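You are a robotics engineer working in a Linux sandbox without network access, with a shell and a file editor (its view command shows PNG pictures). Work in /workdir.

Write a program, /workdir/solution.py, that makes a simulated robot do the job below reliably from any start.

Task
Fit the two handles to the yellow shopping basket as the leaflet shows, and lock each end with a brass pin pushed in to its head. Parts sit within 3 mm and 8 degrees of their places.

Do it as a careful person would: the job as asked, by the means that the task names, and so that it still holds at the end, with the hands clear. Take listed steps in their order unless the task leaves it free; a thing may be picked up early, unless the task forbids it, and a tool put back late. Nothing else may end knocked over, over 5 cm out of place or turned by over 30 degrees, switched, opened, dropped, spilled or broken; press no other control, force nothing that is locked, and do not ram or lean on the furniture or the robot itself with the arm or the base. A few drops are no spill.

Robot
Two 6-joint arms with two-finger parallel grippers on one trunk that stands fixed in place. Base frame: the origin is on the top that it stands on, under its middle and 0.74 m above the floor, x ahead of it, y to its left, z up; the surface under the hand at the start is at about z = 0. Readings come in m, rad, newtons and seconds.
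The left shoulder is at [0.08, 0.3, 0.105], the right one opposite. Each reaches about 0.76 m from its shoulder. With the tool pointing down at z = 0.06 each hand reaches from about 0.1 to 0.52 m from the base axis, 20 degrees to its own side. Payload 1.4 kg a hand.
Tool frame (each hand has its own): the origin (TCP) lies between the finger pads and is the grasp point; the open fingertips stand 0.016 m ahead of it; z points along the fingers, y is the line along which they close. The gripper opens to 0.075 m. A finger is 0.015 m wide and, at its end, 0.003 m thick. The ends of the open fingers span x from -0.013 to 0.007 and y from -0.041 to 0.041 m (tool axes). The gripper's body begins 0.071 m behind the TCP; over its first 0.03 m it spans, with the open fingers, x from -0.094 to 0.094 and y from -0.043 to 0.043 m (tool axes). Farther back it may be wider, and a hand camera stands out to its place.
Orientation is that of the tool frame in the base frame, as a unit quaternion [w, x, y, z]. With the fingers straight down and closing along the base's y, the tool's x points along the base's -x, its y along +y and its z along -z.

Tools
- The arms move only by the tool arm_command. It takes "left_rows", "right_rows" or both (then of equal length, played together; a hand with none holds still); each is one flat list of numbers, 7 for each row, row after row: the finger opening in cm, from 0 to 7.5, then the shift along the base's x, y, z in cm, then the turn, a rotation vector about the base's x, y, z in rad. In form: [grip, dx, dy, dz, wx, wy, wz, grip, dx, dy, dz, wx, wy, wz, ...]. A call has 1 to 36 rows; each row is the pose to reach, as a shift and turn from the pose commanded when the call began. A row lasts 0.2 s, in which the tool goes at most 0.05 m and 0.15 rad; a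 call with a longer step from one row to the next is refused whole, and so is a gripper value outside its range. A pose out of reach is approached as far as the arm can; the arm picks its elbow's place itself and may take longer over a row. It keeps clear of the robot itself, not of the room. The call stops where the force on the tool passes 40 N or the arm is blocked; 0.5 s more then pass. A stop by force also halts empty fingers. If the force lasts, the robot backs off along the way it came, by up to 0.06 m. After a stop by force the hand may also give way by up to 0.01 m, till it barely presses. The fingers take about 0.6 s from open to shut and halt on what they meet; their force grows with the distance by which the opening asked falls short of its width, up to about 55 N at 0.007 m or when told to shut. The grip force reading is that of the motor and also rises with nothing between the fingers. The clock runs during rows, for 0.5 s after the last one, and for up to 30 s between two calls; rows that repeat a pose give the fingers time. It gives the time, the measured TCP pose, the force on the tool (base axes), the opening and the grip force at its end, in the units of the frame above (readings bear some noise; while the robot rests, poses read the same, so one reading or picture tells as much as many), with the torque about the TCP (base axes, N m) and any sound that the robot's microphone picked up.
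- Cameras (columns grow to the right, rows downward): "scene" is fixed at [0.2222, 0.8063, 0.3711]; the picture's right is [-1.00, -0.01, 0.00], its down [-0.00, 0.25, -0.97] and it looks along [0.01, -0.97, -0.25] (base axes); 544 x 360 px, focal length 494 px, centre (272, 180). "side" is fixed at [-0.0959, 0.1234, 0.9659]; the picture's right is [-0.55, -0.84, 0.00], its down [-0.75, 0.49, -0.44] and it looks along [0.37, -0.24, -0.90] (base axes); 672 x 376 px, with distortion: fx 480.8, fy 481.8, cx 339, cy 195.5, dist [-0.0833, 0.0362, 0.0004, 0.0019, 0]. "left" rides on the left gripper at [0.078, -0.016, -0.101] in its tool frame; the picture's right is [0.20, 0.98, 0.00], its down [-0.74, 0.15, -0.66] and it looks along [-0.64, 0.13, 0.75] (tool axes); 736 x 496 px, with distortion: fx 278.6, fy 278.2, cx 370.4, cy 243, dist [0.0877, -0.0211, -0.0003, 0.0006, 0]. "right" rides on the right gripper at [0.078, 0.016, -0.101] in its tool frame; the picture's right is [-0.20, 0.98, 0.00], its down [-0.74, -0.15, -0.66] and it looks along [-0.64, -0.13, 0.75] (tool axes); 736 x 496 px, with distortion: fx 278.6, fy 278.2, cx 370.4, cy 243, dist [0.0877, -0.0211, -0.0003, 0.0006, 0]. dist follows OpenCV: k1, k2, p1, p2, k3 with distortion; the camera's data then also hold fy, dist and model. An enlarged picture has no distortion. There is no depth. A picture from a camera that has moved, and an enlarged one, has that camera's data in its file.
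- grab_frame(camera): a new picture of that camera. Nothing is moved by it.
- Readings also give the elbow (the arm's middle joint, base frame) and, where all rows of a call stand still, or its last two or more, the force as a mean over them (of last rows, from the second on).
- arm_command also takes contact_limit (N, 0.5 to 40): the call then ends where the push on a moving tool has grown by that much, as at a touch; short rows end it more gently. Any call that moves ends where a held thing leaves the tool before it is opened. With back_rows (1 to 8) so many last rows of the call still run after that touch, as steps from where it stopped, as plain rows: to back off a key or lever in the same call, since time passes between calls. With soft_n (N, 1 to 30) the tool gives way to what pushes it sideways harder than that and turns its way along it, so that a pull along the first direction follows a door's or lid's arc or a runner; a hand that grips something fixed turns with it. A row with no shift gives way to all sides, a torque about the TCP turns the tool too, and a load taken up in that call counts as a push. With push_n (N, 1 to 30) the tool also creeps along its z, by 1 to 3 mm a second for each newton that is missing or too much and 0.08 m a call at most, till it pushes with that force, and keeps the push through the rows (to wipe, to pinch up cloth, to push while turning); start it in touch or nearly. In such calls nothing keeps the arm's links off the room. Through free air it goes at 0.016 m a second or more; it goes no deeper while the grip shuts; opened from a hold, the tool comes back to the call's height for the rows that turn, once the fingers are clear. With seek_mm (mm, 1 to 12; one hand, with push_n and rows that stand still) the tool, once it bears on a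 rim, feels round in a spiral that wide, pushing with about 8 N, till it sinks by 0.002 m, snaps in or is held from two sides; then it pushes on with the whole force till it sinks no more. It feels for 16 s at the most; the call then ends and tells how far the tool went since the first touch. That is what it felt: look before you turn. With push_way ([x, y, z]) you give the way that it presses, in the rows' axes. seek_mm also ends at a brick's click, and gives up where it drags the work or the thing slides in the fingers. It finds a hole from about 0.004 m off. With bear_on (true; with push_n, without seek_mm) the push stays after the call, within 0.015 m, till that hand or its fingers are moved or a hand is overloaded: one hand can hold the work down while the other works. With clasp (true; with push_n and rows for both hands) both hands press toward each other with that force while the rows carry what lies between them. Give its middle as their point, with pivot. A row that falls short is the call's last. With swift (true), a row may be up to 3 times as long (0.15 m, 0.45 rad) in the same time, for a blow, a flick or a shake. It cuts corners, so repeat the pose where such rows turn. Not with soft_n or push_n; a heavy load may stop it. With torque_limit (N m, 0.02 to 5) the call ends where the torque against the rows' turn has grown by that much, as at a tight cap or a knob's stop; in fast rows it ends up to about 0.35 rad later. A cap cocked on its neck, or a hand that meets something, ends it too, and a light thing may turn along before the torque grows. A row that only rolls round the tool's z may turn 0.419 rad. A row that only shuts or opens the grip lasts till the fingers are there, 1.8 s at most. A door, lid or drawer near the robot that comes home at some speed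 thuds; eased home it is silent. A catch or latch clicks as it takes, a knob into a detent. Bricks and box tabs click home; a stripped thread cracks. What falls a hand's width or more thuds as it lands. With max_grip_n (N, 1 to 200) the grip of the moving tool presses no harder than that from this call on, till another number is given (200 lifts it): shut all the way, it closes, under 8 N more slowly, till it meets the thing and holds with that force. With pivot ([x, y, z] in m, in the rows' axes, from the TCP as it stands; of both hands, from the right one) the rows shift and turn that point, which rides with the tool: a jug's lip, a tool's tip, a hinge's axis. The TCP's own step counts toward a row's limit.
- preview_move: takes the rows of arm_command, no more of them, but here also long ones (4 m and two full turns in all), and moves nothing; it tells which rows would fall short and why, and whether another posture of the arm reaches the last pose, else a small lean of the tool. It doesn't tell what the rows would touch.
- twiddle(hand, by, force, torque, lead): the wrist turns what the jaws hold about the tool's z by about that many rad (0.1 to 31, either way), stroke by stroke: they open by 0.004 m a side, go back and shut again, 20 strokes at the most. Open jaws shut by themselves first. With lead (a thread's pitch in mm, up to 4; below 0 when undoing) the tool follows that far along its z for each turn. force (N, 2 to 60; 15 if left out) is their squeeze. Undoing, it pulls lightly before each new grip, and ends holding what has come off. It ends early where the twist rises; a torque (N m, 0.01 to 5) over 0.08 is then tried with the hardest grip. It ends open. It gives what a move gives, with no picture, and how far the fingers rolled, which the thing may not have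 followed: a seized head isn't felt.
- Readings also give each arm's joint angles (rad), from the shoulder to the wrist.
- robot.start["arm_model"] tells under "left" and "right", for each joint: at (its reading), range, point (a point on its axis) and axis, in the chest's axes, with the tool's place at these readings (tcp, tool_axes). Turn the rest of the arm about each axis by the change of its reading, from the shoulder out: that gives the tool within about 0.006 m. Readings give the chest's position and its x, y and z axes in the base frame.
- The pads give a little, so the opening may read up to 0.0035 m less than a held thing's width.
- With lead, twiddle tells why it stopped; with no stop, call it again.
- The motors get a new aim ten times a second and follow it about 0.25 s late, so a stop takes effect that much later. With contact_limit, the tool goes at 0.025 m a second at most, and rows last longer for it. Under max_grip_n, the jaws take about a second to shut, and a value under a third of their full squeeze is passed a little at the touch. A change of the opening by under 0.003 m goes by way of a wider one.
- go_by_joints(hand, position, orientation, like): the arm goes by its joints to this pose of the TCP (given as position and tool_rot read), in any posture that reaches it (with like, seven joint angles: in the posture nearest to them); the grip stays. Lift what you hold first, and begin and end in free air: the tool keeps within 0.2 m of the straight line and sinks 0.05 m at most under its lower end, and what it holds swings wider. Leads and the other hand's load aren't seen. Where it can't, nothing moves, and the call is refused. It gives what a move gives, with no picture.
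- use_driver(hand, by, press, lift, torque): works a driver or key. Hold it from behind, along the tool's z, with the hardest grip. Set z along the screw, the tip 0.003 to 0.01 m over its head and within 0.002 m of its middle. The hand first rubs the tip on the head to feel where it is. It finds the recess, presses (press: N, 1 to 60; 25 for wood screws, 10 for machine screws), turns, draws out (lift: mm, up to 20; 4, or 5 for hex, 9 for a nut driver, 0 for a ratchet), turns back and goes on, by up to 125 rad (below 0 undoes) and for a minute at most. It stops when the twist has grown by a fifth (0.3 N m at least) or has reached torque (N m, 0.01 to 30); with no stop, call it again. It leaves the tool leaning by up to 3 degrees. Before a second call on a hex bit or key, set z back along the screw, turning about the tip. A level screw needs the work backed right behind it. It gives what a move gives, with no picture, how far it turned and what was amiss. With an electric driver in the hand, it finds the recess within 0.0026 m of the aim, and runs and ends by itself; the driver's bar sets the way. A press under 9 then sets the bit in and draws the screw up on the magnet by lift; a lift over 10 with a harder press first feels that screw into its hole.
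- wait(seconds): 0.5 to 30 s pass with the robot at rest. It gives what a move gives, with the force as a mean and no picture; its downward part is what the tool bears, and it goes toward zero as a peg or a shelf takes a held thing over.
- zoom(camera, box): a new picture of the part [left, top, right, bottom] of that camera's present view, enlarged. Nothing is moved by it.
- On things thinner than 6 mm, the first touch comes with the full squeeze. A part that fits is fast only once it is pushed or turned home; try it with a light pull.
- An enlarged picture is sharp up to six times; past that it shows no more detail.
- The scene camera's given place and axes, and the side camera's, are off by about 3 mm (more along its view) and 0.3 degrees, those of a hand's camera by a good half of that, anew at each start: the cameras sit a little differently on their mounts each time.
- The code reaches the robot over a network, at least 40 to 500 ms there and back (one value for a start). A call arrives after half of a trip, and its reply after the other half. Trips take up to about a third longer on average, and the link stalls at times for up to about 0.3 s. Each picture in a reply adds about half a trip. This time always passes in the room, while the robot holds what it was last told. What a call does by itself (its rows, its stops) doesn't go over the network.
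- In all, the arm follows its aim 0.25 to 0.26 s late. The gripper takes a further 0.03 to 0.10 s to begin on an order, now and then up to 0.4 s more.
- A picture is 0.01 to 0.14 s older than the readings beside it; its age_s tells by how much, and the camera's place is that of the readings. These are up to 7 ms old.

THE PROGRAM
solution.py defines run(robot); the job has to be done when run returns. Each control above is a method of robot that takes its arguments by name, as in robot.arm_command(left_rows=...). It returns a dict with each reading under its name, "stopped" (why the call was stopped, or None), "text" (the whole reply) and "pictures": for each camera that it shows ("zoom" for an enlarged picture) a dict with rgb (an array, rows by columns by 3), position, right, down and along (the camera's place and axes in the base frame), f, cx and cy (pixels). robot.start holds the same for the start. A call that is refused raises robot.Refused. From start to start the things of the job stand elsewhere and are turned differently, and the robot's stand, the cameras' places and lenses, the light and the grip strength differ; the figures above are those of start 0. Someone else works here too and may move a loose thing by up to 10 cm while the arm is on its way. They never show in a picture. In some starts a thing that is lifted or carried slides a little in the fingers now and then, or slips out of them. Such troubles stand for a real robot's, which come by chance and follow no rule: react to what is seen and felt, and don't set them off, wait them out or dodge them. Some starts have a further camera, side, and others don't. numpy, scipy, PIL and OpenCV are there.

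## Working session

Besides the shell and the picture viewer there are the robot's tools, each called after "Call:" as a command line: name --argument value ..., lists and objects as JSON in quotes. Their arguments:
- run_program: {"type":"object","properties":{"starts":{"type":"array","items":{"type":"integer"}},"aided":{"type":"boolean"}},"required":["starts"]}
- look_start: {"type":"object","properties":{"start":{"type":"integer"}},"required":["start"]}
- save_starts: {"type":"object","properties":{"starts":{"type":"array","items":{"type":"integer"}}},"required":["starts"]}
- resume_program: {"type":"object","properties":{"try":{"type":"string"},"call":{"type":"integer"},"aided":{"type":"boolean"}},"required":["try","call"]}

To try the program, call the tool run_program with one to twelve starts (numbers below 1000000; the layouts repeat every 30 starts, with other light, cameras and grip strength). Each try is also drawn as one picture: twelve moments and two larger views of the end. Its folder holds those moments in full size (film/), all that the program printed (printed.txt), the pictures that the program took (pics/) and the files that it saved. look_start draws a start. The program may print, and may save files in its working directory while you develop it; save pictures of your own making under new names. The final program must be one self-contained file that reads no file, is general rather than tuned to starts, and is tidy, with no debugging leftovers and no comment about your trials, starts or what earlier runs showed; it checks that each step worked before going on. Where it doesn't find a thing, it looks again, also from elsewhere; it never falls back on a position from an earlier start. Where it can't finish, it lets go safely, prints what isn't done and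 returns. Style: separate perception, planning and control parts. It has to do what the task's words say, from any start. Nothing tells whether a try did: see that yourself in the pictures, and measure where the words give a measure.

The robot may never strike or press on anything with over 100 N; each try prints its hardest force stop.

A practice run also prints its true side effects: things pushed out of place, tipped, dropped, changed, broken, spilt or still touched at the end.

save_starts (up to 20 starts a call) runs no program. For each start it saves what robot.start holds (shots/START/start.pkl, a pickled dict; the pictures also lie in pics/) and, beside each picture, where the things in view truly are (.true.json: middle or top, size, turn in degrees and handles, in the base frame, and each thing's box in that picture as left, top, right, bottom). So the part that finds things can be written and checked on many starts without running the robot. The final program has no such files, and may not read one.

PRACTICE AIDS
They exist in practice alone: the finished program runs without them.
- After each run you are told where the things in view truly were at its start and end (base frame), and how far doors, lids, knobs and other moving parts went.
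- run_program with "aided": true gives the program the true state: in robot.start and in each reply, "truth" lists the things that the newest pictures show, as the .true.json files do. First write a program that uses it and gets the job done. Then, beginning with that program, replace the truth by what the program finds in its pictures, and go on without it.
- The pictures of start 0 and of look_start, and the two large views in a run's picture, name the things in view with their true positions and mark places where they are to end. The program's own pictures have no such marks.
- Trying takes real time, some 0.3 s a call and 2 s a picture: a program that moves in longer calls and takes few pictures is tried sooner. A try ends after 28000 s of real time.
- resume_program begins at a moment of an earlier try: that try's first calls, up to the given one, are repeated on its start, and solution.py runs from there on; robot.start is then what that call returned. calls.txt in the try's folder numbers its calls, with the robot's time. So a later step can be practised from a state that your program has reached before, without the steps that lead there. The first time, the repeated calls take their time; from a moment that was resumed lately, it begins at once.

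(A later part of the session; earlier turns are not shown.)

View /workdir/tmp/m1.png

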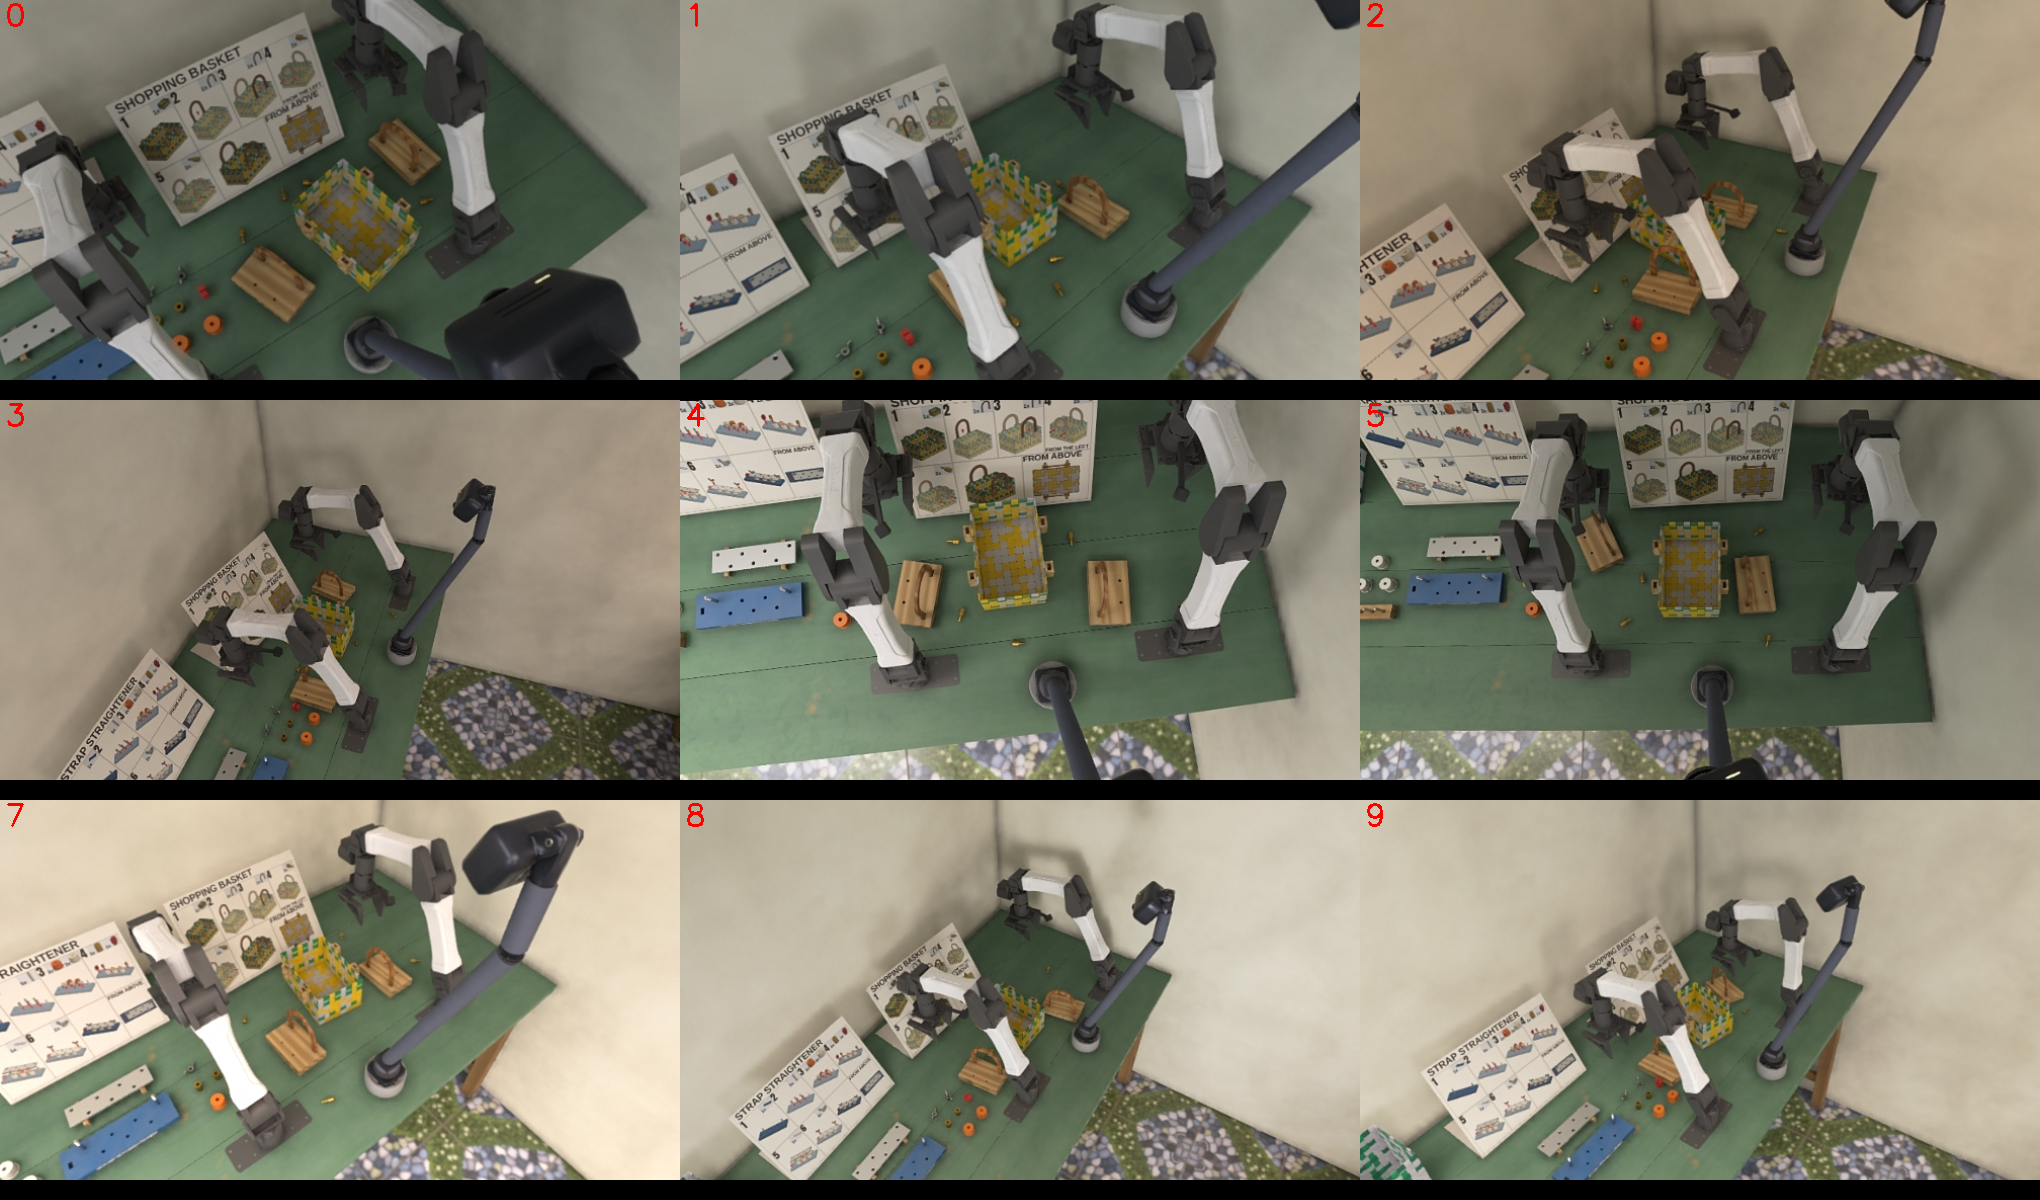

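View /workdir/tmp/m2.png

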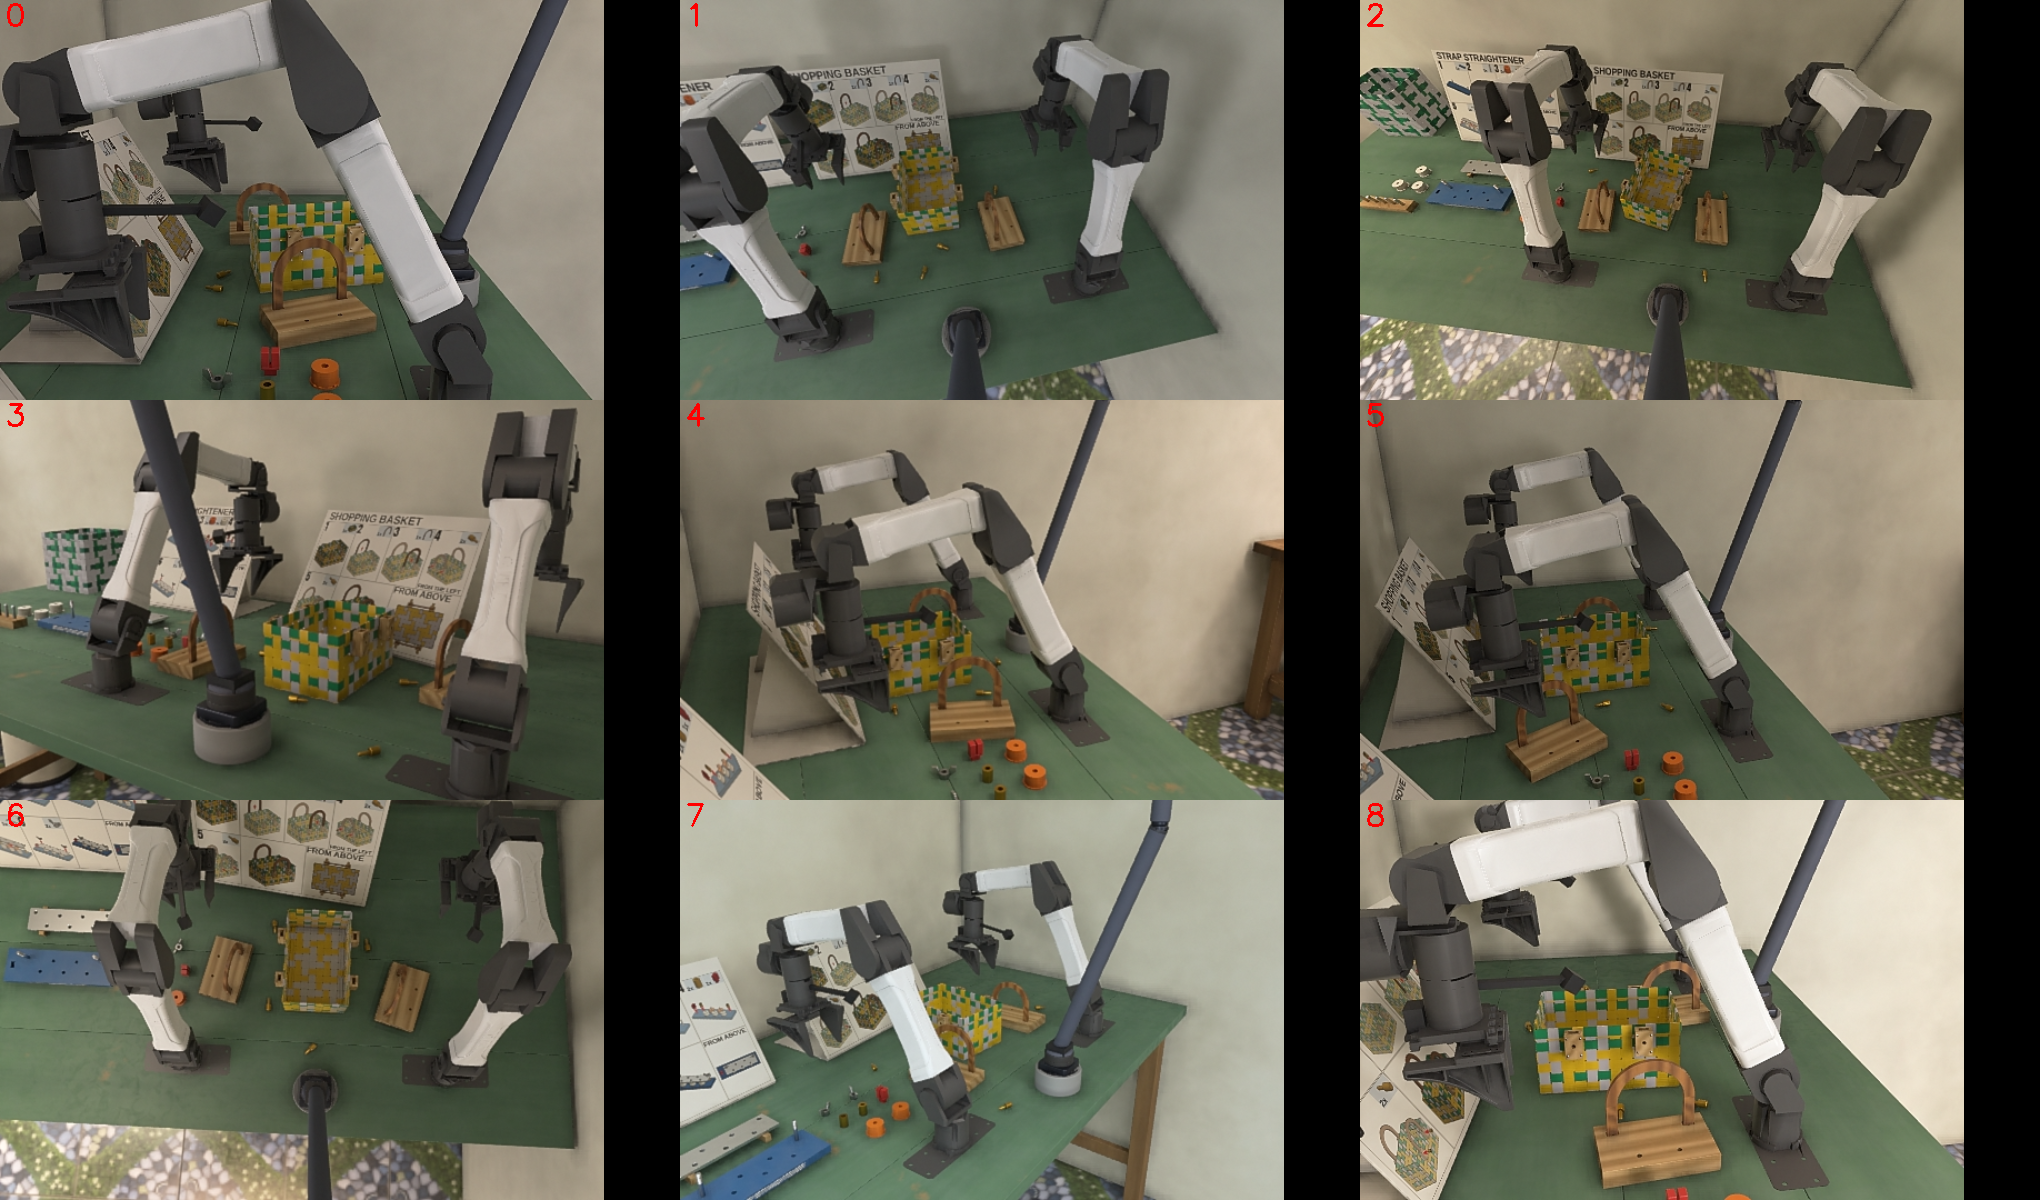

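```bash
cd /workdir; cat > solution.py <<'E'
def run(robot):
    for cam,box in [("side",[105,10,345,230]),("side",[110,60,230,170]),("side",[210,20,330,130]),("side",[160,130,280,230]),("side",[260,85,350,165]),("side",[285,150,425,295]),("scene",[240,195,350,270]),("scene",[230,205,350,320]),("scene",[180,230,240,310])]:
        r=robot.zoom(camera=cam,box=box)
        p=r["pictures"]["zoom"]
        print(r["text"]); print({k:(v if k!="rgb" else v.shape) for k,v in p.items()})
E
```

```text
(no output)
```

Call:
run_program --starts '[0]' --aided true

```text
start 0: the program ran to its end; ended at 2 s after 9 calls; force stops 0; side effects: none; picture: runs/003_start0/film.png
truly, at the start (base frame, m): shopping basket middle [0.208, -0.104, 0.055], turned -78.0 degrees; basket handle middle [0.216, 0.07, 0.065], turned -69.0 degrees; brass pin middle [0.333, 0.098, 0.006], turned 71.0 degrees; brass pin middle [0.373, -0.026, 0.006], turned -106.0 degrees; basket handle middle [0.309, -0.286, 0.065], turned -83.0 degrees; brass pin middle [0.187, -0.28, 0.006], turned 163.0 degrees; brass pin middle [0.365, -0.089, 0.006], turned 143.0 degrees; wing nut middle [0.325, 0.32, 0.01], turned -70.0 degrees; wing nut middle [0.325, 0.245, 0.01], turned -20.0 degrees; handle holder middle [0.312, -0.31, 0.012], turned -83.0 degrees; brass spacer middle [0.265, 0.275, 0.011], turned -90.0 degrees; brass spacer middle [0.265, 0.325, 0.011], turned -90.0 degrees; strap guide middle [0.265, 0.22, 0.017], turned -90.0 degrees; roller middle [0.2, 0.305, 0.011], turned -90.0 degrees; roller middle [0.2, 0.235, 0.011], turned -90.0 degrees; cover plate middle [0.376, 0.51, 0.017], turned -90.0 degrees
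truly, at the end (base frame, m): shopping basket middle [0.208, -0.104, 0.055], turned -78.0 degrees; basket handle middle [0.216, 0.07, 0.065], turned -69.0 degrees; brass pin middle [0.333, 0.098, 0.006], turned 71.0 degrees; brass pin middle [0.373, -0.026, 0.006], turned -106.0 degrees; basket handle middle [0.309, -0.286, 0.065], turned -83.0 degrees; brass pin middle [0.187, -0.28, 0.006], turned 163.0 degrees; brass pin middle [0.365, -0.089, 0.006], turned 143.0 degrees; wing nut middle [0.325, 0.32, 0.01], turned -70.0 degrees; wing nut middle [0.325, 0.245, 0.01], turned -20.0 degrees; handle holder middle [0.312, -0.31, 0.012], turned -83.0 degrees; brass spacer middle [0.265, 0.275, 0.011], turned -90.0 degrees; brass spacer middle [0.265, 0.325, 0.011], turned -90.0 degrees; strap guide middle [0.265, 0.22, 0.017], turned -90.0 degrees; roller middle [0.2, 0.305, 0.011], turned -90.0 degrees; roller middle [0.2, 0.235, 0.011], turned -90.0 degrees; cover plate middle [0.376, 0.51, 0.017], turned -90.0 degrees
: 532.8, 'cy': 318.8, 'age_s': 0.069, 'rgb': (378, 672, 3)}
3.34 times; it has an f, cx and cy of its own
{'position': array([-0.0959,  0.1234,  0.9659]), 'right': array([-0.5462, -0.8376,  0.    ]), 'down': array([-0.7536,  0.4914, -0.4366]), 'along': array([ 0.3657, -0.2385, -0.8997]), 'f': 1603.5, 'cx': 911.0, 'cy': 462.9, 'age_s': 0.038, 'rgb': (378, 672, 3)}
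3.35 times; it has an f, cx and cy of its own
{'position': array([-0.0959,  0.1234,  0.9659]), 'right': array([-0.5462, -0.8376,  0.    ]), 'down': array([-0.7536,  0.4914, -0.4366]), 'along': array([ 0.3657, -0.2385, -0.8997]), 'f': 1609.7, 'cx': 571.2, 'cy': 596.8, 'age_s': 0.075, 'rgb': (378, 672, 3)}
3.73 times; it has an f, cx and cy of its own
{'position': array([-0.0959,  0.1234,  0.9659]), 'right': array([-0.5462, -0.8376,  0.    ]), 'down': array([-0.7536,  0.4914, -0.4366]), 'along': array([ 0.3657, -0.2385, -0.8997]), 'f': 1793.2, 'cx': 784.9, 'cy': 247.4, 'age_s': 0.102, 'rgb': (378, 672, 3)}
4.68 times; it has an f, cx and cy of its own
{'position': array([-0.0959,  0.1234,  0.9659]), 'right': array([-0.5462, -0.8376,  0.    ]), 'down': array([-0.7536,  0.4914, -0.4366]), 'along': array([ 0.3657, -0.2385, -0.8997]), 'f': 2250.2, 'cx': 496.5, 'cy': 520.0, 'age_s': 0.071, 'rgb': (378, 672, 3)}
2.60 times; it has an f, cx and cy of its own
{'position': array([-0.0959,  0.1234,  0.9659]), 'right': array([-0.5462, -0.8376,  0.    ]), 'down': array([-0.7536,  0.4914, -0.4366]), 'along': array([ 0.3657, -0.2385, -0.8997]), 'f': 1249.4, 'cx': 294.2, 'cy': 118.2, 'age_s': 0.098, 'rgb': (378, 672, 3)}
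4.80 times; it has an f, cx and cy of its own
{'position': array([0.2222, 0.8063, 0.3711]), 'right': array([-1.    , -0.0079,  0.    ]), 'down': array([-0.002 ,  0.2483, -0.9687]), 'along': array([ 0.0076, -0.9686, -0.2484]), 'f': 2373.8, 'cx': 161.6, 'cy': -72.0, 'age_s': 0.062, 'rgb': (360, 544, 3)}
3.13 times; it has an f, cx and cy of its own
{'position': array([0.2222, 0.8063, 0.3711]), 'right': array([-1.    , -0.0079,  0.    ]), 'down': array([-0.002 ,  0.2483, -0.9687]), 'along': array([ 0.0076, -0.9686, -0.2484]), 'f': 1548.1, 'cx': 215.7, 'cy': -78.3, 'age_s': 0.089, 'rgb': (360, 544, 3)}
4.50 times; it has an f, cx and cy of its own
{'position': array([0.2222, 0.8063, 0.3711]), 'right': array([-1.    , -0.0079,  0.    ]), 'down': array([-0.002 ,  0.2483, -0.9687]), 'along': array([ 0.0076, -0.9686, -0.2484]), 'f': 2225.5, 'cx': 551.0, 'cy': -225.0, 'age_s': 0.059, 'rgb': (360, 544, 3)}
```

```bash
cd /workdir; ls -R runs/003_start0 | head -50; cat runs/003_start0/calls.txt; cat > cat.py <<'E'
import sys,cv2,numpy as np,os
out=sys.argv[1]; n=int(sys.argv[2]); fs=sys.argv[3:]
ims=[cv2.imread(f) for f in fs]
H=max(i.shape[0] for i in ims);W=max(i.shape[1] for i in ims)
cs=[]
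for i,f in zip(ims,fs):
    c=np.zeros((H,W,3),np.uint8);c[:i.shape[0],:i.shape[1]]=i
    cv2.putText(c,os.path.basename(f)[:-4],(3,14),0,0.5,(0,0,255),1);cs.append(c)
while len(cs)%n: cs.append(np.zeros_like(cs[0]))
im=np.vstack([np.hstack(cs[i:i+n]) for i in range(0,len(cs),n)])
k=float(os.environ.get('K',1))
if k!=1: im=cv2.resize(im,None,fx=k,fy=k,interpolation=cv2.INTER_AREA)
cv2.imwrite(out,im)
E
python3 cat.py tmp/a.png 3 runs/003_start0/pics/*zoom*.png
```

```text
runs/003_start0:
calls.txt
film
film.png
pics
printed.txt
solution.py

runs/003_start0/film:
00_0s.png
01_0s.png
02_0s.png
03_0s.png
04_0s.png
05_0s.png
06_2s.png
07_2s.png
08_2s.png
09_2s.png
10_2s.png
11_2s.png

runs/003_start0/pics:
000_left.json
000_left.png
000_right.json
000_right.png
000_scene.json
000_scene.png
000_side.json
000_side.png
001_zoom.json
001_zoom.png
002_zoom.json
002_zoom.png
003_zoom.json
003_zoom.png
004_zoom.json
004_zoom.png
005_zoom.json
005_zoom.png
006_zoom.json
006_zoom.png
007_zoom.json
007_zoom.png
008_zoom.json
008_zoom.png
009_zoom.json
009_zoom.png
1 0.1 s zoom
2 0.3 s zoom
3 0.5 s zoom
4 0.6 s zoom
5 0.8 s zoom
6 1.0 s zoom
7 1.1 s zoom
8 1.3 s zoom
9 1.5 s zoom
```

View /workdir/tmp/a.png

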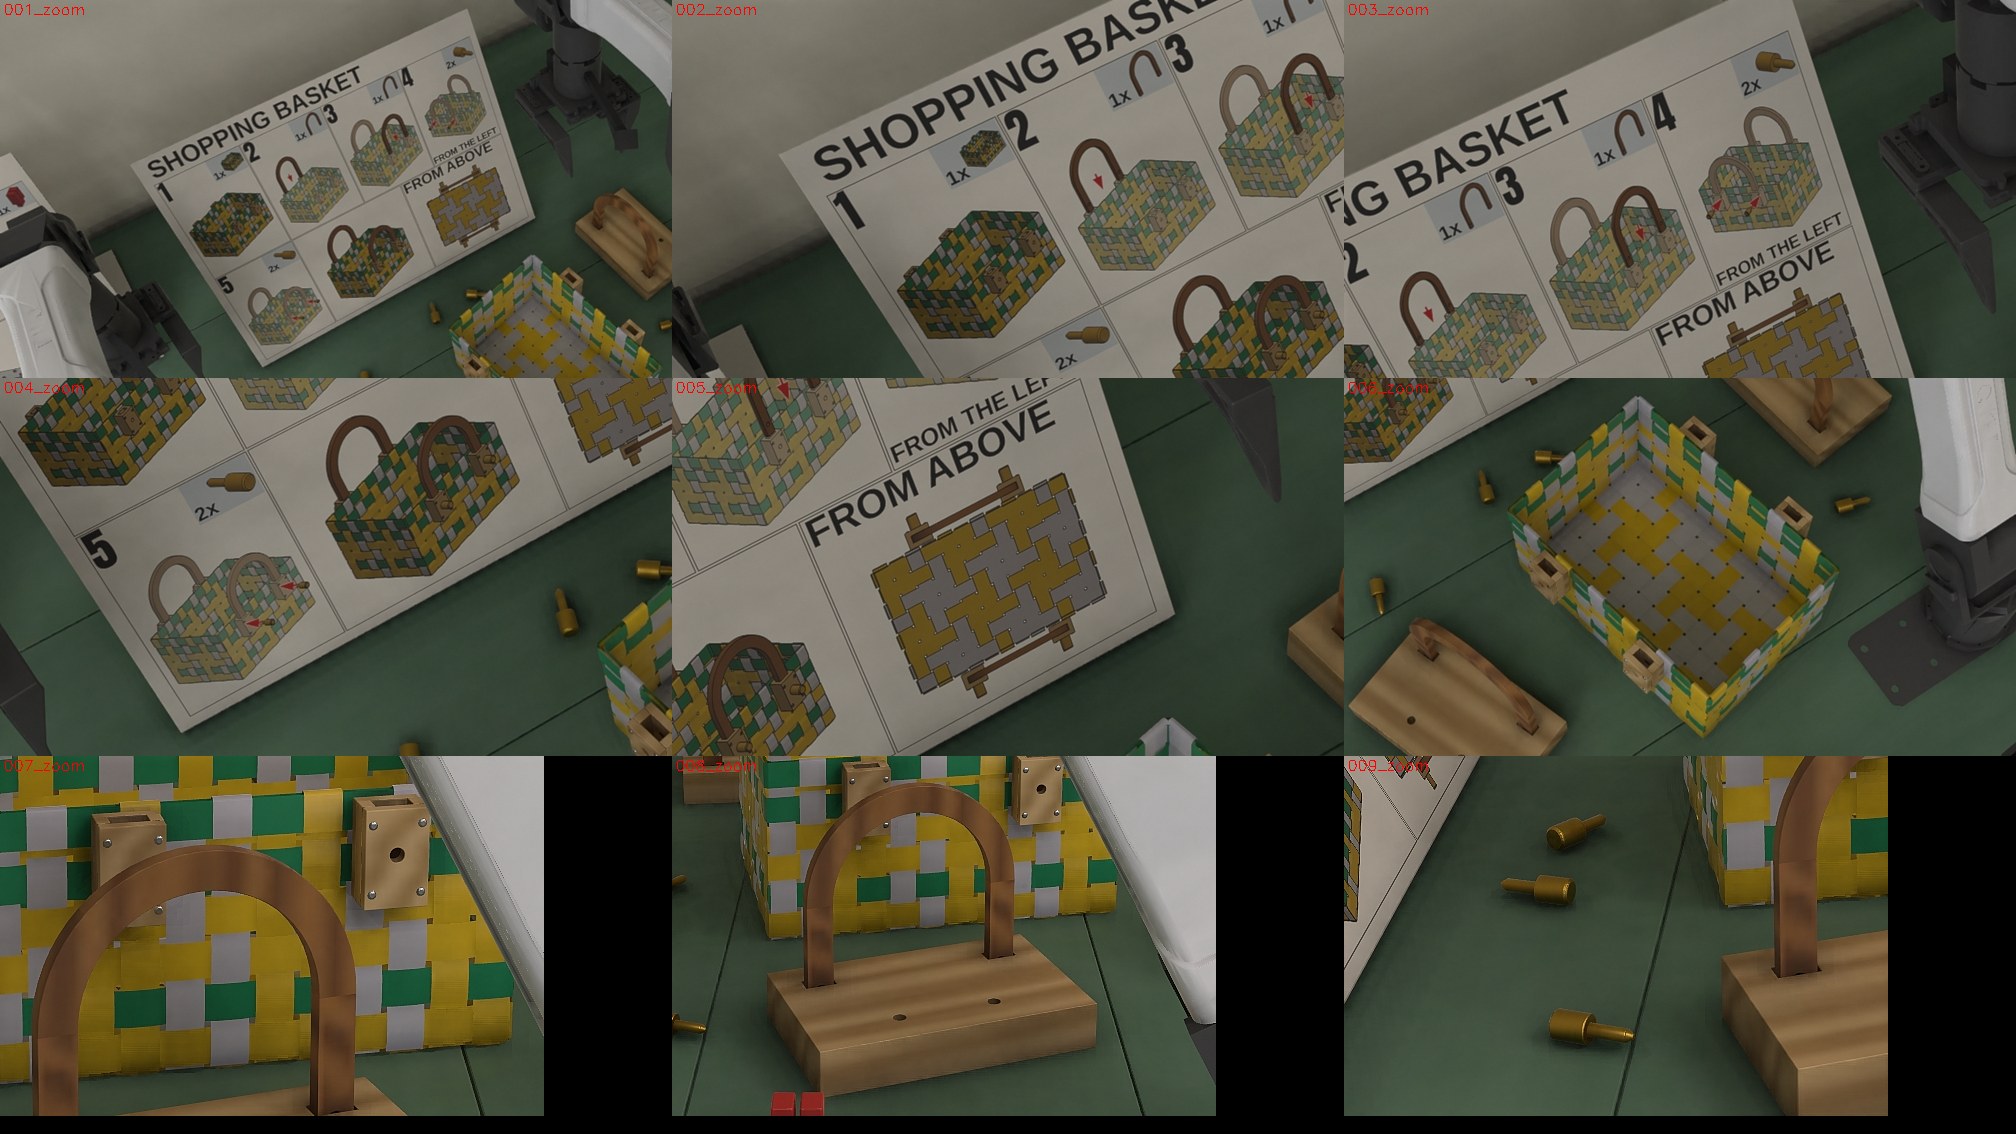

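```bash
cd /workdir; cat > lib0.py <<'E'
import numpy as np, pickle, time
from scipy.spatial.transform import Rotation as Rot
np.set_printoptions(precision=4,suppress=True,linewidth=160)
def q2R(q): return Rot.from_quat([q[1],q[2],q[3],q[0]]).as_matrix()
def R2q(R):
    x,y,z,w=Rot.from_matrix(R).as_quat(); return [float(w),float(x),float(y),float(z)]
def rv(v): return Rot.from_rotvec(v).as_matrix()
def lg(R): return Rot.from_matrix(R).as_rotvec()
DOWN=np.diag([-1.,1,-1])
def ori(yaw,tilt=0,side=0):
    # yaw deg: direction of tool -x; tilt deg: fingers lean toward that direction
    return rv([0,0,np.radians(yaw)])@rv([0,-np.radians(tilt),0])@rv([np.radians(side),0,0])@DOWN
class Dev:
    def __init__(s,robot):
        s.r=robot; s.last=robot.start; s.log=[]; s.grip={'left':7.5,'right':7.5}; s.shots=[]
    def pose(s,h): return np.array(s.last[h+'_position']),q2R(s.last[h+'_tool_rot'])
    def take(s,r):
        s.last={**s.last,**r}; s.log.append({k:v for k,v in r.items() if k!='pictures'}); return r
    def rel(s,h,d=(0,0,0),w=(0,0,0),grip=None,step=0.03,hold=0,**kw):
        if grip is not None: s.grip[h]=grip
        d=np.array(d,float);w=np.array(w,float)
        n=int(max(1,np.ceil(np.linalg.norm(d)/step),np.ceil(np.linalg.norm(w)/0.12)))
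        rows=[]
        for i in list(range(1,n+1))+[n]*hold: rows+=[s.grip[h],*(100*d*i/n),*(w*i/n)]
        return s.take(s.r.arm_command(**{h+'_rows':[float(x) for x in rows]},**kw))
    def goto(s,h,p,R,n=2,**kw):
        for _ in range(n):
            p0,R0=s.pose(h); r=s.rel(h,np.array(p)-p0,lg(R@R0.T),**kw)
        return r
    def shot(s,cam,box=None,tag=''):
        r=s.r.zoom(camera=cam,box=[int(b) for b in box]) if box is not None else s.r.grab_frame(camera=cam)
        p=r['pictures']['zoom' if box is not None else cam]
        s.shots.append(dict(cam=cam,tag=tag,box=box,pic=p,read={k:v for k,v in s.last.items() if k not in('pictures','text','arm_model')},truth=r.get('truth')))
        return p
    def save(s):
        pickle.dump(dict(log=s.log,shots=s.shots,start={k:v for k,v in s.r.start.items()}),open('dump.pkl','wb'))
E
cat > exp.py <<'E'
def run(robot):
    d=Dev(robot)
    print(robot.start.get('truth'))
    r=d.rel('left',(0,0,0.1)); print(r['text']); print(r.keys(), r['pictures'].keys())
    r=d.rel('right',(0,0,0.1)); 
    r=robot.preview_move(left_rows=[7.5,0,0,0,0,0,0]); print(r['text'])
    r=robot.preview_move(left_rows=[7.5,40,0,0,0,0,0]); print(r['text'],r.keys())
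    r=d.take(robot.go_by_joints(hand='left',position=[0.3,0.2,0.25],orientation=R2q(ori(-90,20)))); print(r['text'])
    for ax in range(3):
        for sg in (1,-1):
            for i in range(8):
                v=np.zeros(3);v[ax]=0.001*sg
                r=d.rel('left',v)
                print(ax,sg,r['time'],r['left_position'],r['left_joint angles'],r['left_contact_force'])
    d.save()
E
cat lib0.py exp.py > solution.py
```

```text
(no output)
```

Call:
run_program --starts '[4]' --aided true

```text
start 4: the program crashed; ended at 2 s after 5 calls; force stops 0; side effects: none; picture: runs/004_start4/film.png
truly, at the start (base frame, m): shopping basket middle [0.29, 0.06, 0.055], turned -90.0 degrees; basket handle middle [0.232, 0.252, 0.065], turned -105.0 degrees; brass pin middle [0.179, 0.183, 0.006], turned 66.0 degrees; brass pin middle [0.356, 0.186, 0.006], turned -8.0 degrees; basket handle middle [0.191, -0.13, 0.065], turned -96.0 degrees; brass pin middle [0.1, 0.061, 0.006], turned 173.0 degrees; brass pin middle [0.328, -0.09, 0.006], turned 86.0 degrees; wing nut middle [0.325, 0.395, 0.01], turned -20.0 degrees; strap guide middle [0.265, 0.37, 0.017], turned -90.0 degrees; handle holder middle [0.238, 0.276, 0.012], turned -105.0 degrees; brass spacer middle [0.265, 0.425, 0.011], turned -90.0 degrees; wing nut middle [0.325, 0.47, 0.01], turned -70.0 degrees; roller middle [0.2, 0.385, 0.011], turned -90.0 degrees; brass spacer middle [0.265, 0.475, 0.011], turned -90.0 degrees; leaflet middle [0.517, 0.057, 0.133], turned -91.0 degrees; roller middle [0.2, 0.455, 0.011], turned -90.0 degrees
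truly, at the end (base frame, m): shopping basket middle [0.29, 0.06, 0.055], turned -90.0 degrees; basket handle middle [0.232, 0.252, 0.065], turned -105.0 degrees; brass pin middle [0.179, 0.183, 0.006], turned 66.0 degrees; brass pin middle [0.356, 0.186, 0.006], turned -8.0 degrees; basket handle middle [0.191, -0.13, 0.065], turned -96.0 degrees; brass pin middle [0.1, 0.061, 0.006], turned 173.0 degrees; brass pin middle [0.328, -0.09, 0.006], turned 86.0 degrees; wing nut middle [0.325, 0.395, 0.01], turned -20.0 degrees; strap guide middle [0.265, 0.37, 0.017], turned -90.0 degrees; handle holder middle [0.238, 0.276, 0.012], turned -105.0 degrees; brass spacer middle [0.265, 0.425, 0.011], turned -90.0 degrees; wing nut middle [0.325, 0.47, 0.01], turned -70.0 degrees; roller middle [0.2, 0.385, 0.011], turned -90.0 degrees; brass spacer middle [0.265, 0.475, 0.011], turned -90.0 degrees; leaflet middle [0.517, 0.057, 0.133], turned -91.0 degrees; handle holder middle [0.188, -0.155, 0.012], turned -96.0 degrees
_top_z': [0.0, 0.021]}]
time: 1.0
left_position: [0.3964, 0.2964, 0.1484]
left_tool_rot: [-0.01, 0.002, 1.0, -0.002]
left_contact_force: [-4.2, -0.4, -2.8]
left_ft_torque: [0.01, -0.03, -0.02]
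left_finger_gap: 0.0749
left_grip_force: 0.0
left_joint angles: [0.009, 0.459, 0.0, 1.168, 1.534, 1.566, 0.005]
left_elbow: [0.1966, 0.2969, 0.3409]
left hand out of reach, approached as far as the arm can: row 2 (row 2: joint 4 at its end (1 is at the shoulder); short by 0.015 m and 0.0 rad)
right_position: [0.398, -0.2969, 0.1205]
right_tool_rot: [-0.015, -0.001, 1.0, 0.002]
right_contact_force: [-0.3, -0.7, -0.2]
right_ft_torque: [0.0, -0.01, -0.03]
right_finger_gap: 0.0748
right_grip_force: 0.1
right_joint angles: [0.007, 0.461, 0.0, 1.279, 1.431, 1.567, 0.005]
right_elbow: [0.1973, -0.3, 0.3399]
left joints allow a turn about the tool's z of: [2.094, -2.094]
chest position: [-0.0, -0.0002, 0.1051]
chest axes: [[1.0, 0.0, 0.0], [0.0, 1.0, 0.0], [0.0, 0.0, 1.0]]
dict_keys(['stopped', 'text', 'time', 'left_position', 'left_tool_rot', 'left_contact_force', 'left_ft_torque', 'left_finger_gap', 'left_grip_force', 'left_joint angles', 'left_elbow', 'left hand out of reach, approached as far as the arm can', 'right_position', 'right_tool_rot', 'right_contact_force', 'right_ft_torque', 'right_finger_gap', 'right_grip_force', 'right_joint angles', 'right_elbow', "left joints allow a turn about the tool's z of", 'chest position', 'chest axes', 'truth', 'pictures']) dict_keys([])
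every row is in reach
left hand would fall short: row 1 (row 1: joint 4 at its end (1 is at the shoulder); short by 0.396 m and 0.0 rad; no clear posture reaches the last pose from here) dict_keys(['stopped', 'text', 'left hand would fall short', 'truth', 'pictures'])
Traceback (most recent call last):
  File "solution.py", line 44, in run
    r=d.take(robot.go_by_joints(hand='left',position=[0.3,0.2,0.25],orientation=R2q(ori(-90,20)))); print(r['text'])
             ~~~~~~~~~~~~~~~~~~^^^^^^^^^^^^^^^^^^^^^^^^^^^^^^^^^^^^^^^^^^^^^^^^^^^^^^^^^^^^^^^^^^
Refused: it found no way there; nothing moved
```

```bash
cd /workdir; d=$(ls -d runs/* | tail -1); ls $d $d/pics | head -30; cut -c1-600 $d/printed.txt
```

```text
runs/004_start4:
calls.txt
film
film.png
pics
printed.txt
solution.py

runs/004_start4/pics:
000_left.json
000_left.png
000_right.json
000_right.png
000_scene.json
000_scene.png
000_side.json
000_side.png
[{'name': 'shopping basket', 'centre': [0.29, 0.06, 0.055], 'size': [0.179, 0.214, 0.11], 'yaw': -90.0, 'tilt': 0, 'foot_top_z': [0.0, 0.11]}, {'name': 'basket handle', 'centre': [0.232, 0.252, 0.065], 'size': [0.007, 0.114, 0.119], 'yaw': -105.0, 'tilt': 0, 'foot_top_z': [0.005, 0.124]}, {'name': 'brass pin', 'centre': [0.179, 0.183, 0.006], 'size': [0.011, 0.011, 0.031], 'yaw': 66.0, 'tilt': 90, 'foot_top_z': [0.0, 0.011]}, {'name': 'brass pin', 'centre': [0.356, 0.186, 0.006], 'size': [0.011, 0.011, 0.031], 'yaw': -8.0, 'tilt': 90, 'foot_top_z': [0.0, 0.011]}, {'name': 'basket handle', 'cen
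time: 1.0
left_position: [0.3964, 0.2964, 0.1484]
left_tool_rot: [-0.01, 0.002, 1.0, -0.002]
left_contact_force: [-4.2, -0.4, -2.8]
left_ft_torque: [0.01, -0.03, -0.02]
left_finger_gap: 0.0749
left_grip_force: 0.0
left_joint angles: [0.009, 0.459, 0.0, 1.168, 1.534, 1.566, 0.005]
left_elbow: [0.1966, 0.2969, 0.3409]
left hand out of reach, approached as far as the arm can: row 2 (row 2: joint 4 at its end (1 is at the shoulder); short by 0.015 m and 0.0 rad)
right_position: [0.398, -0.2969, 0.1205]
right_tool_rot: [-0.015, -0.001, 1.0, 0.002]
right_contact_force: [-0.3, -0.7, -0.2]
right_ft_torque: [0.0, -0.01, -0.03]
right_finger_gap: 0.0748
right_grip_force: 0.1
right_joint angles: [0.007, 0.461, 0.0, 1.279, 1.431, 1.567, 0.005]
right_elbow: [0.1973, -0.3, 0.3399]
left joints allow a turn about the tool's z of: [2.094, -2.094]
chest position: [-0.0, -0.0002, 0.1051]
chest axes: [[1.0, 0.0, 0.0], [0.0, 1.0, 0.0], [0.0, 0.0, 1.0]]
dict_keys(['stopped', 'text', 'time', 'left_position', 'left_tool_rot', 'left_contact_force', 'left_ft_torque', 'left_finger_gap', 'left_grip_force', 'left_joint angles', 'left_elbow', 'left hand out of reach, approached as far as the arm can', 'right_position', 'right_tool_rot', 'right_contact_force', 'right_ft_torque', 'right_finger_gap', 'right_grip_force', 'right_joint angles', 'right_elbow', "left joints allow a turn about the tool's z of", 'chest position', 'chest axes', 'truth', 'pictures']) dict_keys([])
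every row is in reach
left hand would fall short: row 1 (row 1: joint 4 at its end (1 is at the shoulder); short by 0.396 m and 0.0 rad; no clear posture reaches the last pose from here) dict_keys(['stopped', 'text', 'left hand would fall short', 'truth', 'pictures'])
Traceback (most recent call last):
  File "solution.py", line 44, in run
    r=d.take(robot.go_by_joints(hand='left',position=[0.3,0.2,0.25],orientation=R2q(ori(-90,20)))); print(r['text'])
             ~~~~~~~~~~~~~~~~~~^^^^^^^^^^^^^^^^^^^^^^^^^^^^^^^^^^^^^^^^^^^^^^^^^^^^^^^^^^^^^^^^^^
Refused: it found no way there; nothing moved
```

```bash
cd /workdir; cat > kin_fit.py <<'E'
import pickle,numpy as np
from lib0 import *
for s in (0,9,28):
  d=pickle.load(open(f'shots/{s}/start.pkl','rb'))
  for h in ('left','right'):
    m=d['arm_model'][h]
    # bring to reference q
    at=np.array(m['at']);P=np.array(m['point']);A=np.array(m['axis'])
    ref=np.array([0,0,0,np.pi/2,np.pi/2,np.pi/2,0])
    T=np.eye(4);out=[]
    for i in range(7):
        if i==2: continue
        out.append(((T@np.r_[P[i],1])[:3],T[:3,:3]@A[i]))
        E=np.eye(4);E[:3,:3]=rv(A[i]/np.linalg.norm(A[i])*(ref[i]-at[i]));E[:3,3]=P[i]-E[:3,:3]@P[i];T=T@E
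    print(s,h,'at',at,'read',d[h+'_joint angles'])
    for p,a in out: print('  ',p,a)
    print('  tcp',(T@np.r_[m['tcp'],1])[:3],(T[:3,:3]@np.array(m['tool_axes']).T).T.ravel())
E
python3 kin_fit.py
cat > exp.py <<'E'
def run(robot):
    d=Dev(robot)
    d.shot('scene',[0,130,230,340]); d.shot('scene',[0,230,130,330]); d.shot('scene',[125,90,240,185])
    d.shot('side',[320,20,430,125]); d.shot('side',[60,140,160,245])
    d.shot('left',[250,160,520,300])
    d.rel('left',grip=0,hold=5); d.shot('left');d.shot('left',[300,170,440,270]); d.shot('scene',[0,130,230,340])
    d.save()
E
cat lib0.py exp.py > solution.py
```

```text
0 left at [0.0065 0.4471 0.     1.3568 1.3575 1.5663 0.0047] read [0.007, 0.447, 0.0, 1.356, 1.358, 1.566, 0.005]
   [ 0.06    0.3    -0.0409] [ 0.  0. -1.]
   [0.08   0.2999 0.    ] [0. 1. 0.]
   [0.0799 0.3    0.264 ] [0. 1. 0.]
   [0.325 0.3   0.324] [0. 1. 0.]
   [0.3645 0.2999 0.2501] [ 1. -0. -0.]
   [0.325  0.2999 0.2148] [-0. -0.  1.]
  tcp [0.281  0.2999 0.0838] [-1.      0.0002 -0.      0.0001  1.      0.      0.      0.     -1.    ]
0 right at [0.0066 0.437  0.     1.2839 1.4237 1.5676 0.0051] read [0.007, 0.436, 0.0, 1.285, 1.424, 1.567, 0.005]
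   [ 0.06   -0.3    -0.0409] [0. 0. 1.]
   [ 0.08   -0.2999  0.    ] [-0.0001  1.      0.    ]
   [ 0.08  -0.3    0.264] [-0.0001  1.     -0.    ]
   [ 0.325  -0.2999  0.324 ] [-0.0001  1.      0.    ]
   [ 0.3645 -0.3     0.25  ] [-1.     -0.0001  0.    ]
   [ 0.325  -0.3     0.2147] [-0. -0. -1.]
  tcp [ 0.281  -0.3     0.0838] [-1.     -0.0001  0.     -0.      1.     -0.     -0.     -0.     -1.    ]
9 left at [0.0063 0.4524 0.     1.2783 1.4327 1.5683 0.0059] read [0.007, 0.452, 0.0, 1.278, 1.433, 1.569, 0.005]
   [ 0.06    0.3    -0.0409] [ 0.  0. -1.]
   [0.08   0.2999 0.    ] [0. 1. 0.]
   [0.08   0.3    0.2641] [0. 1. 0.]
   [0.325  0.2999 0.324 ] [0. 1. 0.]
   [0.3645 0.3    0.2501] [ 1.     -0.      0.0001]
   [0.3249 0.3    0.2148] [-0.0001  0.0001  1.    ]
  tcp [0.281  0.3    0.0838] [-1.     -0.     -0.0001  0.      1.     -0.0001  0.0001 -0.0001 -1.    ]
9 right at [0.0072 0.0899 0.     1.7331 1.3429 1.5666 0.0038] read [0.007, 0.089, 0.0, 1.733, 1.342, 1.567, 0.003]
   [ 0.06   -0.3    -0.0409] [0. 0. 1.]
   [ 0.08   -0.2999  0.    ] [0.0001 1.     0.    ]
   [ 0.08   -0.3     0.2641] [0.0001 1.     0.    ]
   [ 0.325 -0.3    0.324] [0.0001 1.     0.    ]
   [ 0.3645 -0.3     0.25  ] [-1.      0.0001  0.    ]
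   [ 0.325  -0.3     0.2148] [-0. -0. -1.]
  tcp [ 0.281  -0.3     0.0838] [-1.      0.0001  0.      0.0001  1.      0.     -0.     -0.     -1.    ]
28 left at [0.0065 0.4496 0.     1.3207 1.3942 1.5678 0.0066] read [0.007, 0.45, 0.0, 1.321, 1.395, 1.567, 0.007]
   [ 0.06    0.3    -0.0409] [ 0.  0. -1.]
   [0.08   0.2999 0.    ] [0. 1. 0.]
   [0.08  0.3   0.264] [0. 1. 0.]
   [0.325 0.3   0.324] [0. 1. 0.]
   [0.3645 0.2999 0.25  ] [ 1. -0. -0.]
   [0.325  0.3    0.2147] [ 0. -0.  1.]
  tcp [0.281  0.3    0.0837] [-1.      0.0001  0.      0.      1.      0.     -0.      0.     -1.    ]
28 right at [-1.0863  0.3709  0.      1.4036  1.3587  1.5807 -1.0833] read [-1.086, 0.372, 0.0, 1.403, 1.36, 1.581, -1.084]
   [ 0.06   -0.3    -0.0409] [0. 0. 1.]
   [ 0.08 -0.3   0.  ] [-0.  1.  0.]
   [ 0.08   -0.3     0.2641] [-0.  1. -0.]
   [ 0.325 -0.3    0.324] [-0.  1. -0.]
   [ 0.3645 -0.3     0.25  ] [-1.     -0.      0.0001]
   [ 0.325  -0.3     0.2147] [-0.0001 -0.0001 -1.    ]
  tcp [ 0.281  -0.3     0.0837] [-1.      0.0001  0.      0.      1.     -0.0001 -0.0001 -0.0001 -1.    ]
```

Call:
run_program --starts '[0]'

```text
start 0: the program ran to its end; ended at 4 s after 10 calls; force stops 0; side effects: none; picture: runs/005_start0/film.png
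truly, at the start (base frame, m): shopping basket middle [0.208, -0.104, 0.055], turned -78.0 degrees; basket handle middle [0.216, 0.07, 0.065], turned -69.0 degrees; brass pin middle [0.333, 0.098, 0.006], turned 71.0 degrees; brass pin middle [0.373, -0.026, 0.006], turned -106.0 degrees; basket handle middle [0.309, -0.286, 0.065], turned -83.0 degrees; brass pin middle [0.187, -0.28, 0.006], turned 163.0 degrees; brass pin middle [0.365, -0.089, 0.006], turned 143.0 degrees; wing nut middle [0.325, 0.32, 0.01], turned -70.0 degrees; wing nut middle [0.325, 0.245, 0.01], turned -20.0 degrees; handle holder middle [0.312, -0.31, 0.012], turned -83.0 degrees; brass spacer middle [0.265, 0.275, 0.011], turned -90.0 degrees; brass spacer middle [0.265, 0.325, 0.011], turned -90.0 degrees; strap guide middle [0.265, 0.22, 0.017], turned -90.0 degrees; roller middle [0.2, 0.305, 0.011], turned -90.0 degrees; roller middle [0.2, 0.235, 0.011], turned -90.0 degrees; cover plate middle [0.376, 0.51, 0.017], turned -90.0 degrees
truly, at the end (base frame, m): shopping basket middle [0.208, -0.104, 0.055], turned -78.0 degrees; basket handle middle [0.216, 0.07, 0.065], turned -69.0 degrees; brass pin middle [0.333, 0.098, 0.006], turned 71.0 degrees; brass pin middle [0.373, -0.026, 0.006], turned -106.0 degrees; basket handle middle [0.309, -0.286, 0.065], turned -83.0 degrees; brass pin middle [0.187, -0.28, 0.006], turned 163.0 degrees; brass pin middle [0.365, -0.089, 0.006], turned 143.0 degrees; wing nut middle [0.325, 0.32, 0.01], turned -70.0 degrees; wing nut middle [0.325, 0.245, 0.01], turned -20.0 degrees; handle holder middle [0.312, -0.31, 0.012], turned -83.0 degrees; brass spacer middle [0.265, 0.275, 0.011], turned -90.0 degrees; brass spacer middle [0.265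, 0.325, 0.011], turned -90.0 degrees; strap guide middle [0.265, 0.22, 0.017], turned -90.0 degrees; roller middle [0.2, 0.305, 0.011], turned -90.0 degrees; roller middle [0.2, 0.235, 0.011], turned -90.0 degrees; cover plate middle [0.376, 0.51, 0.017], turned -90.0 degrees
```

```bash
cd /workdir; d=$(ls -d runs/* | tail -1); ls $d; python3 cat.py tmp/a.png 3 $(ls $d/pics/*.png | grep -v 000_)
```

```text
calls.txt
dump.pkl
film
film.png
pics
printed.txt
solution.py
```

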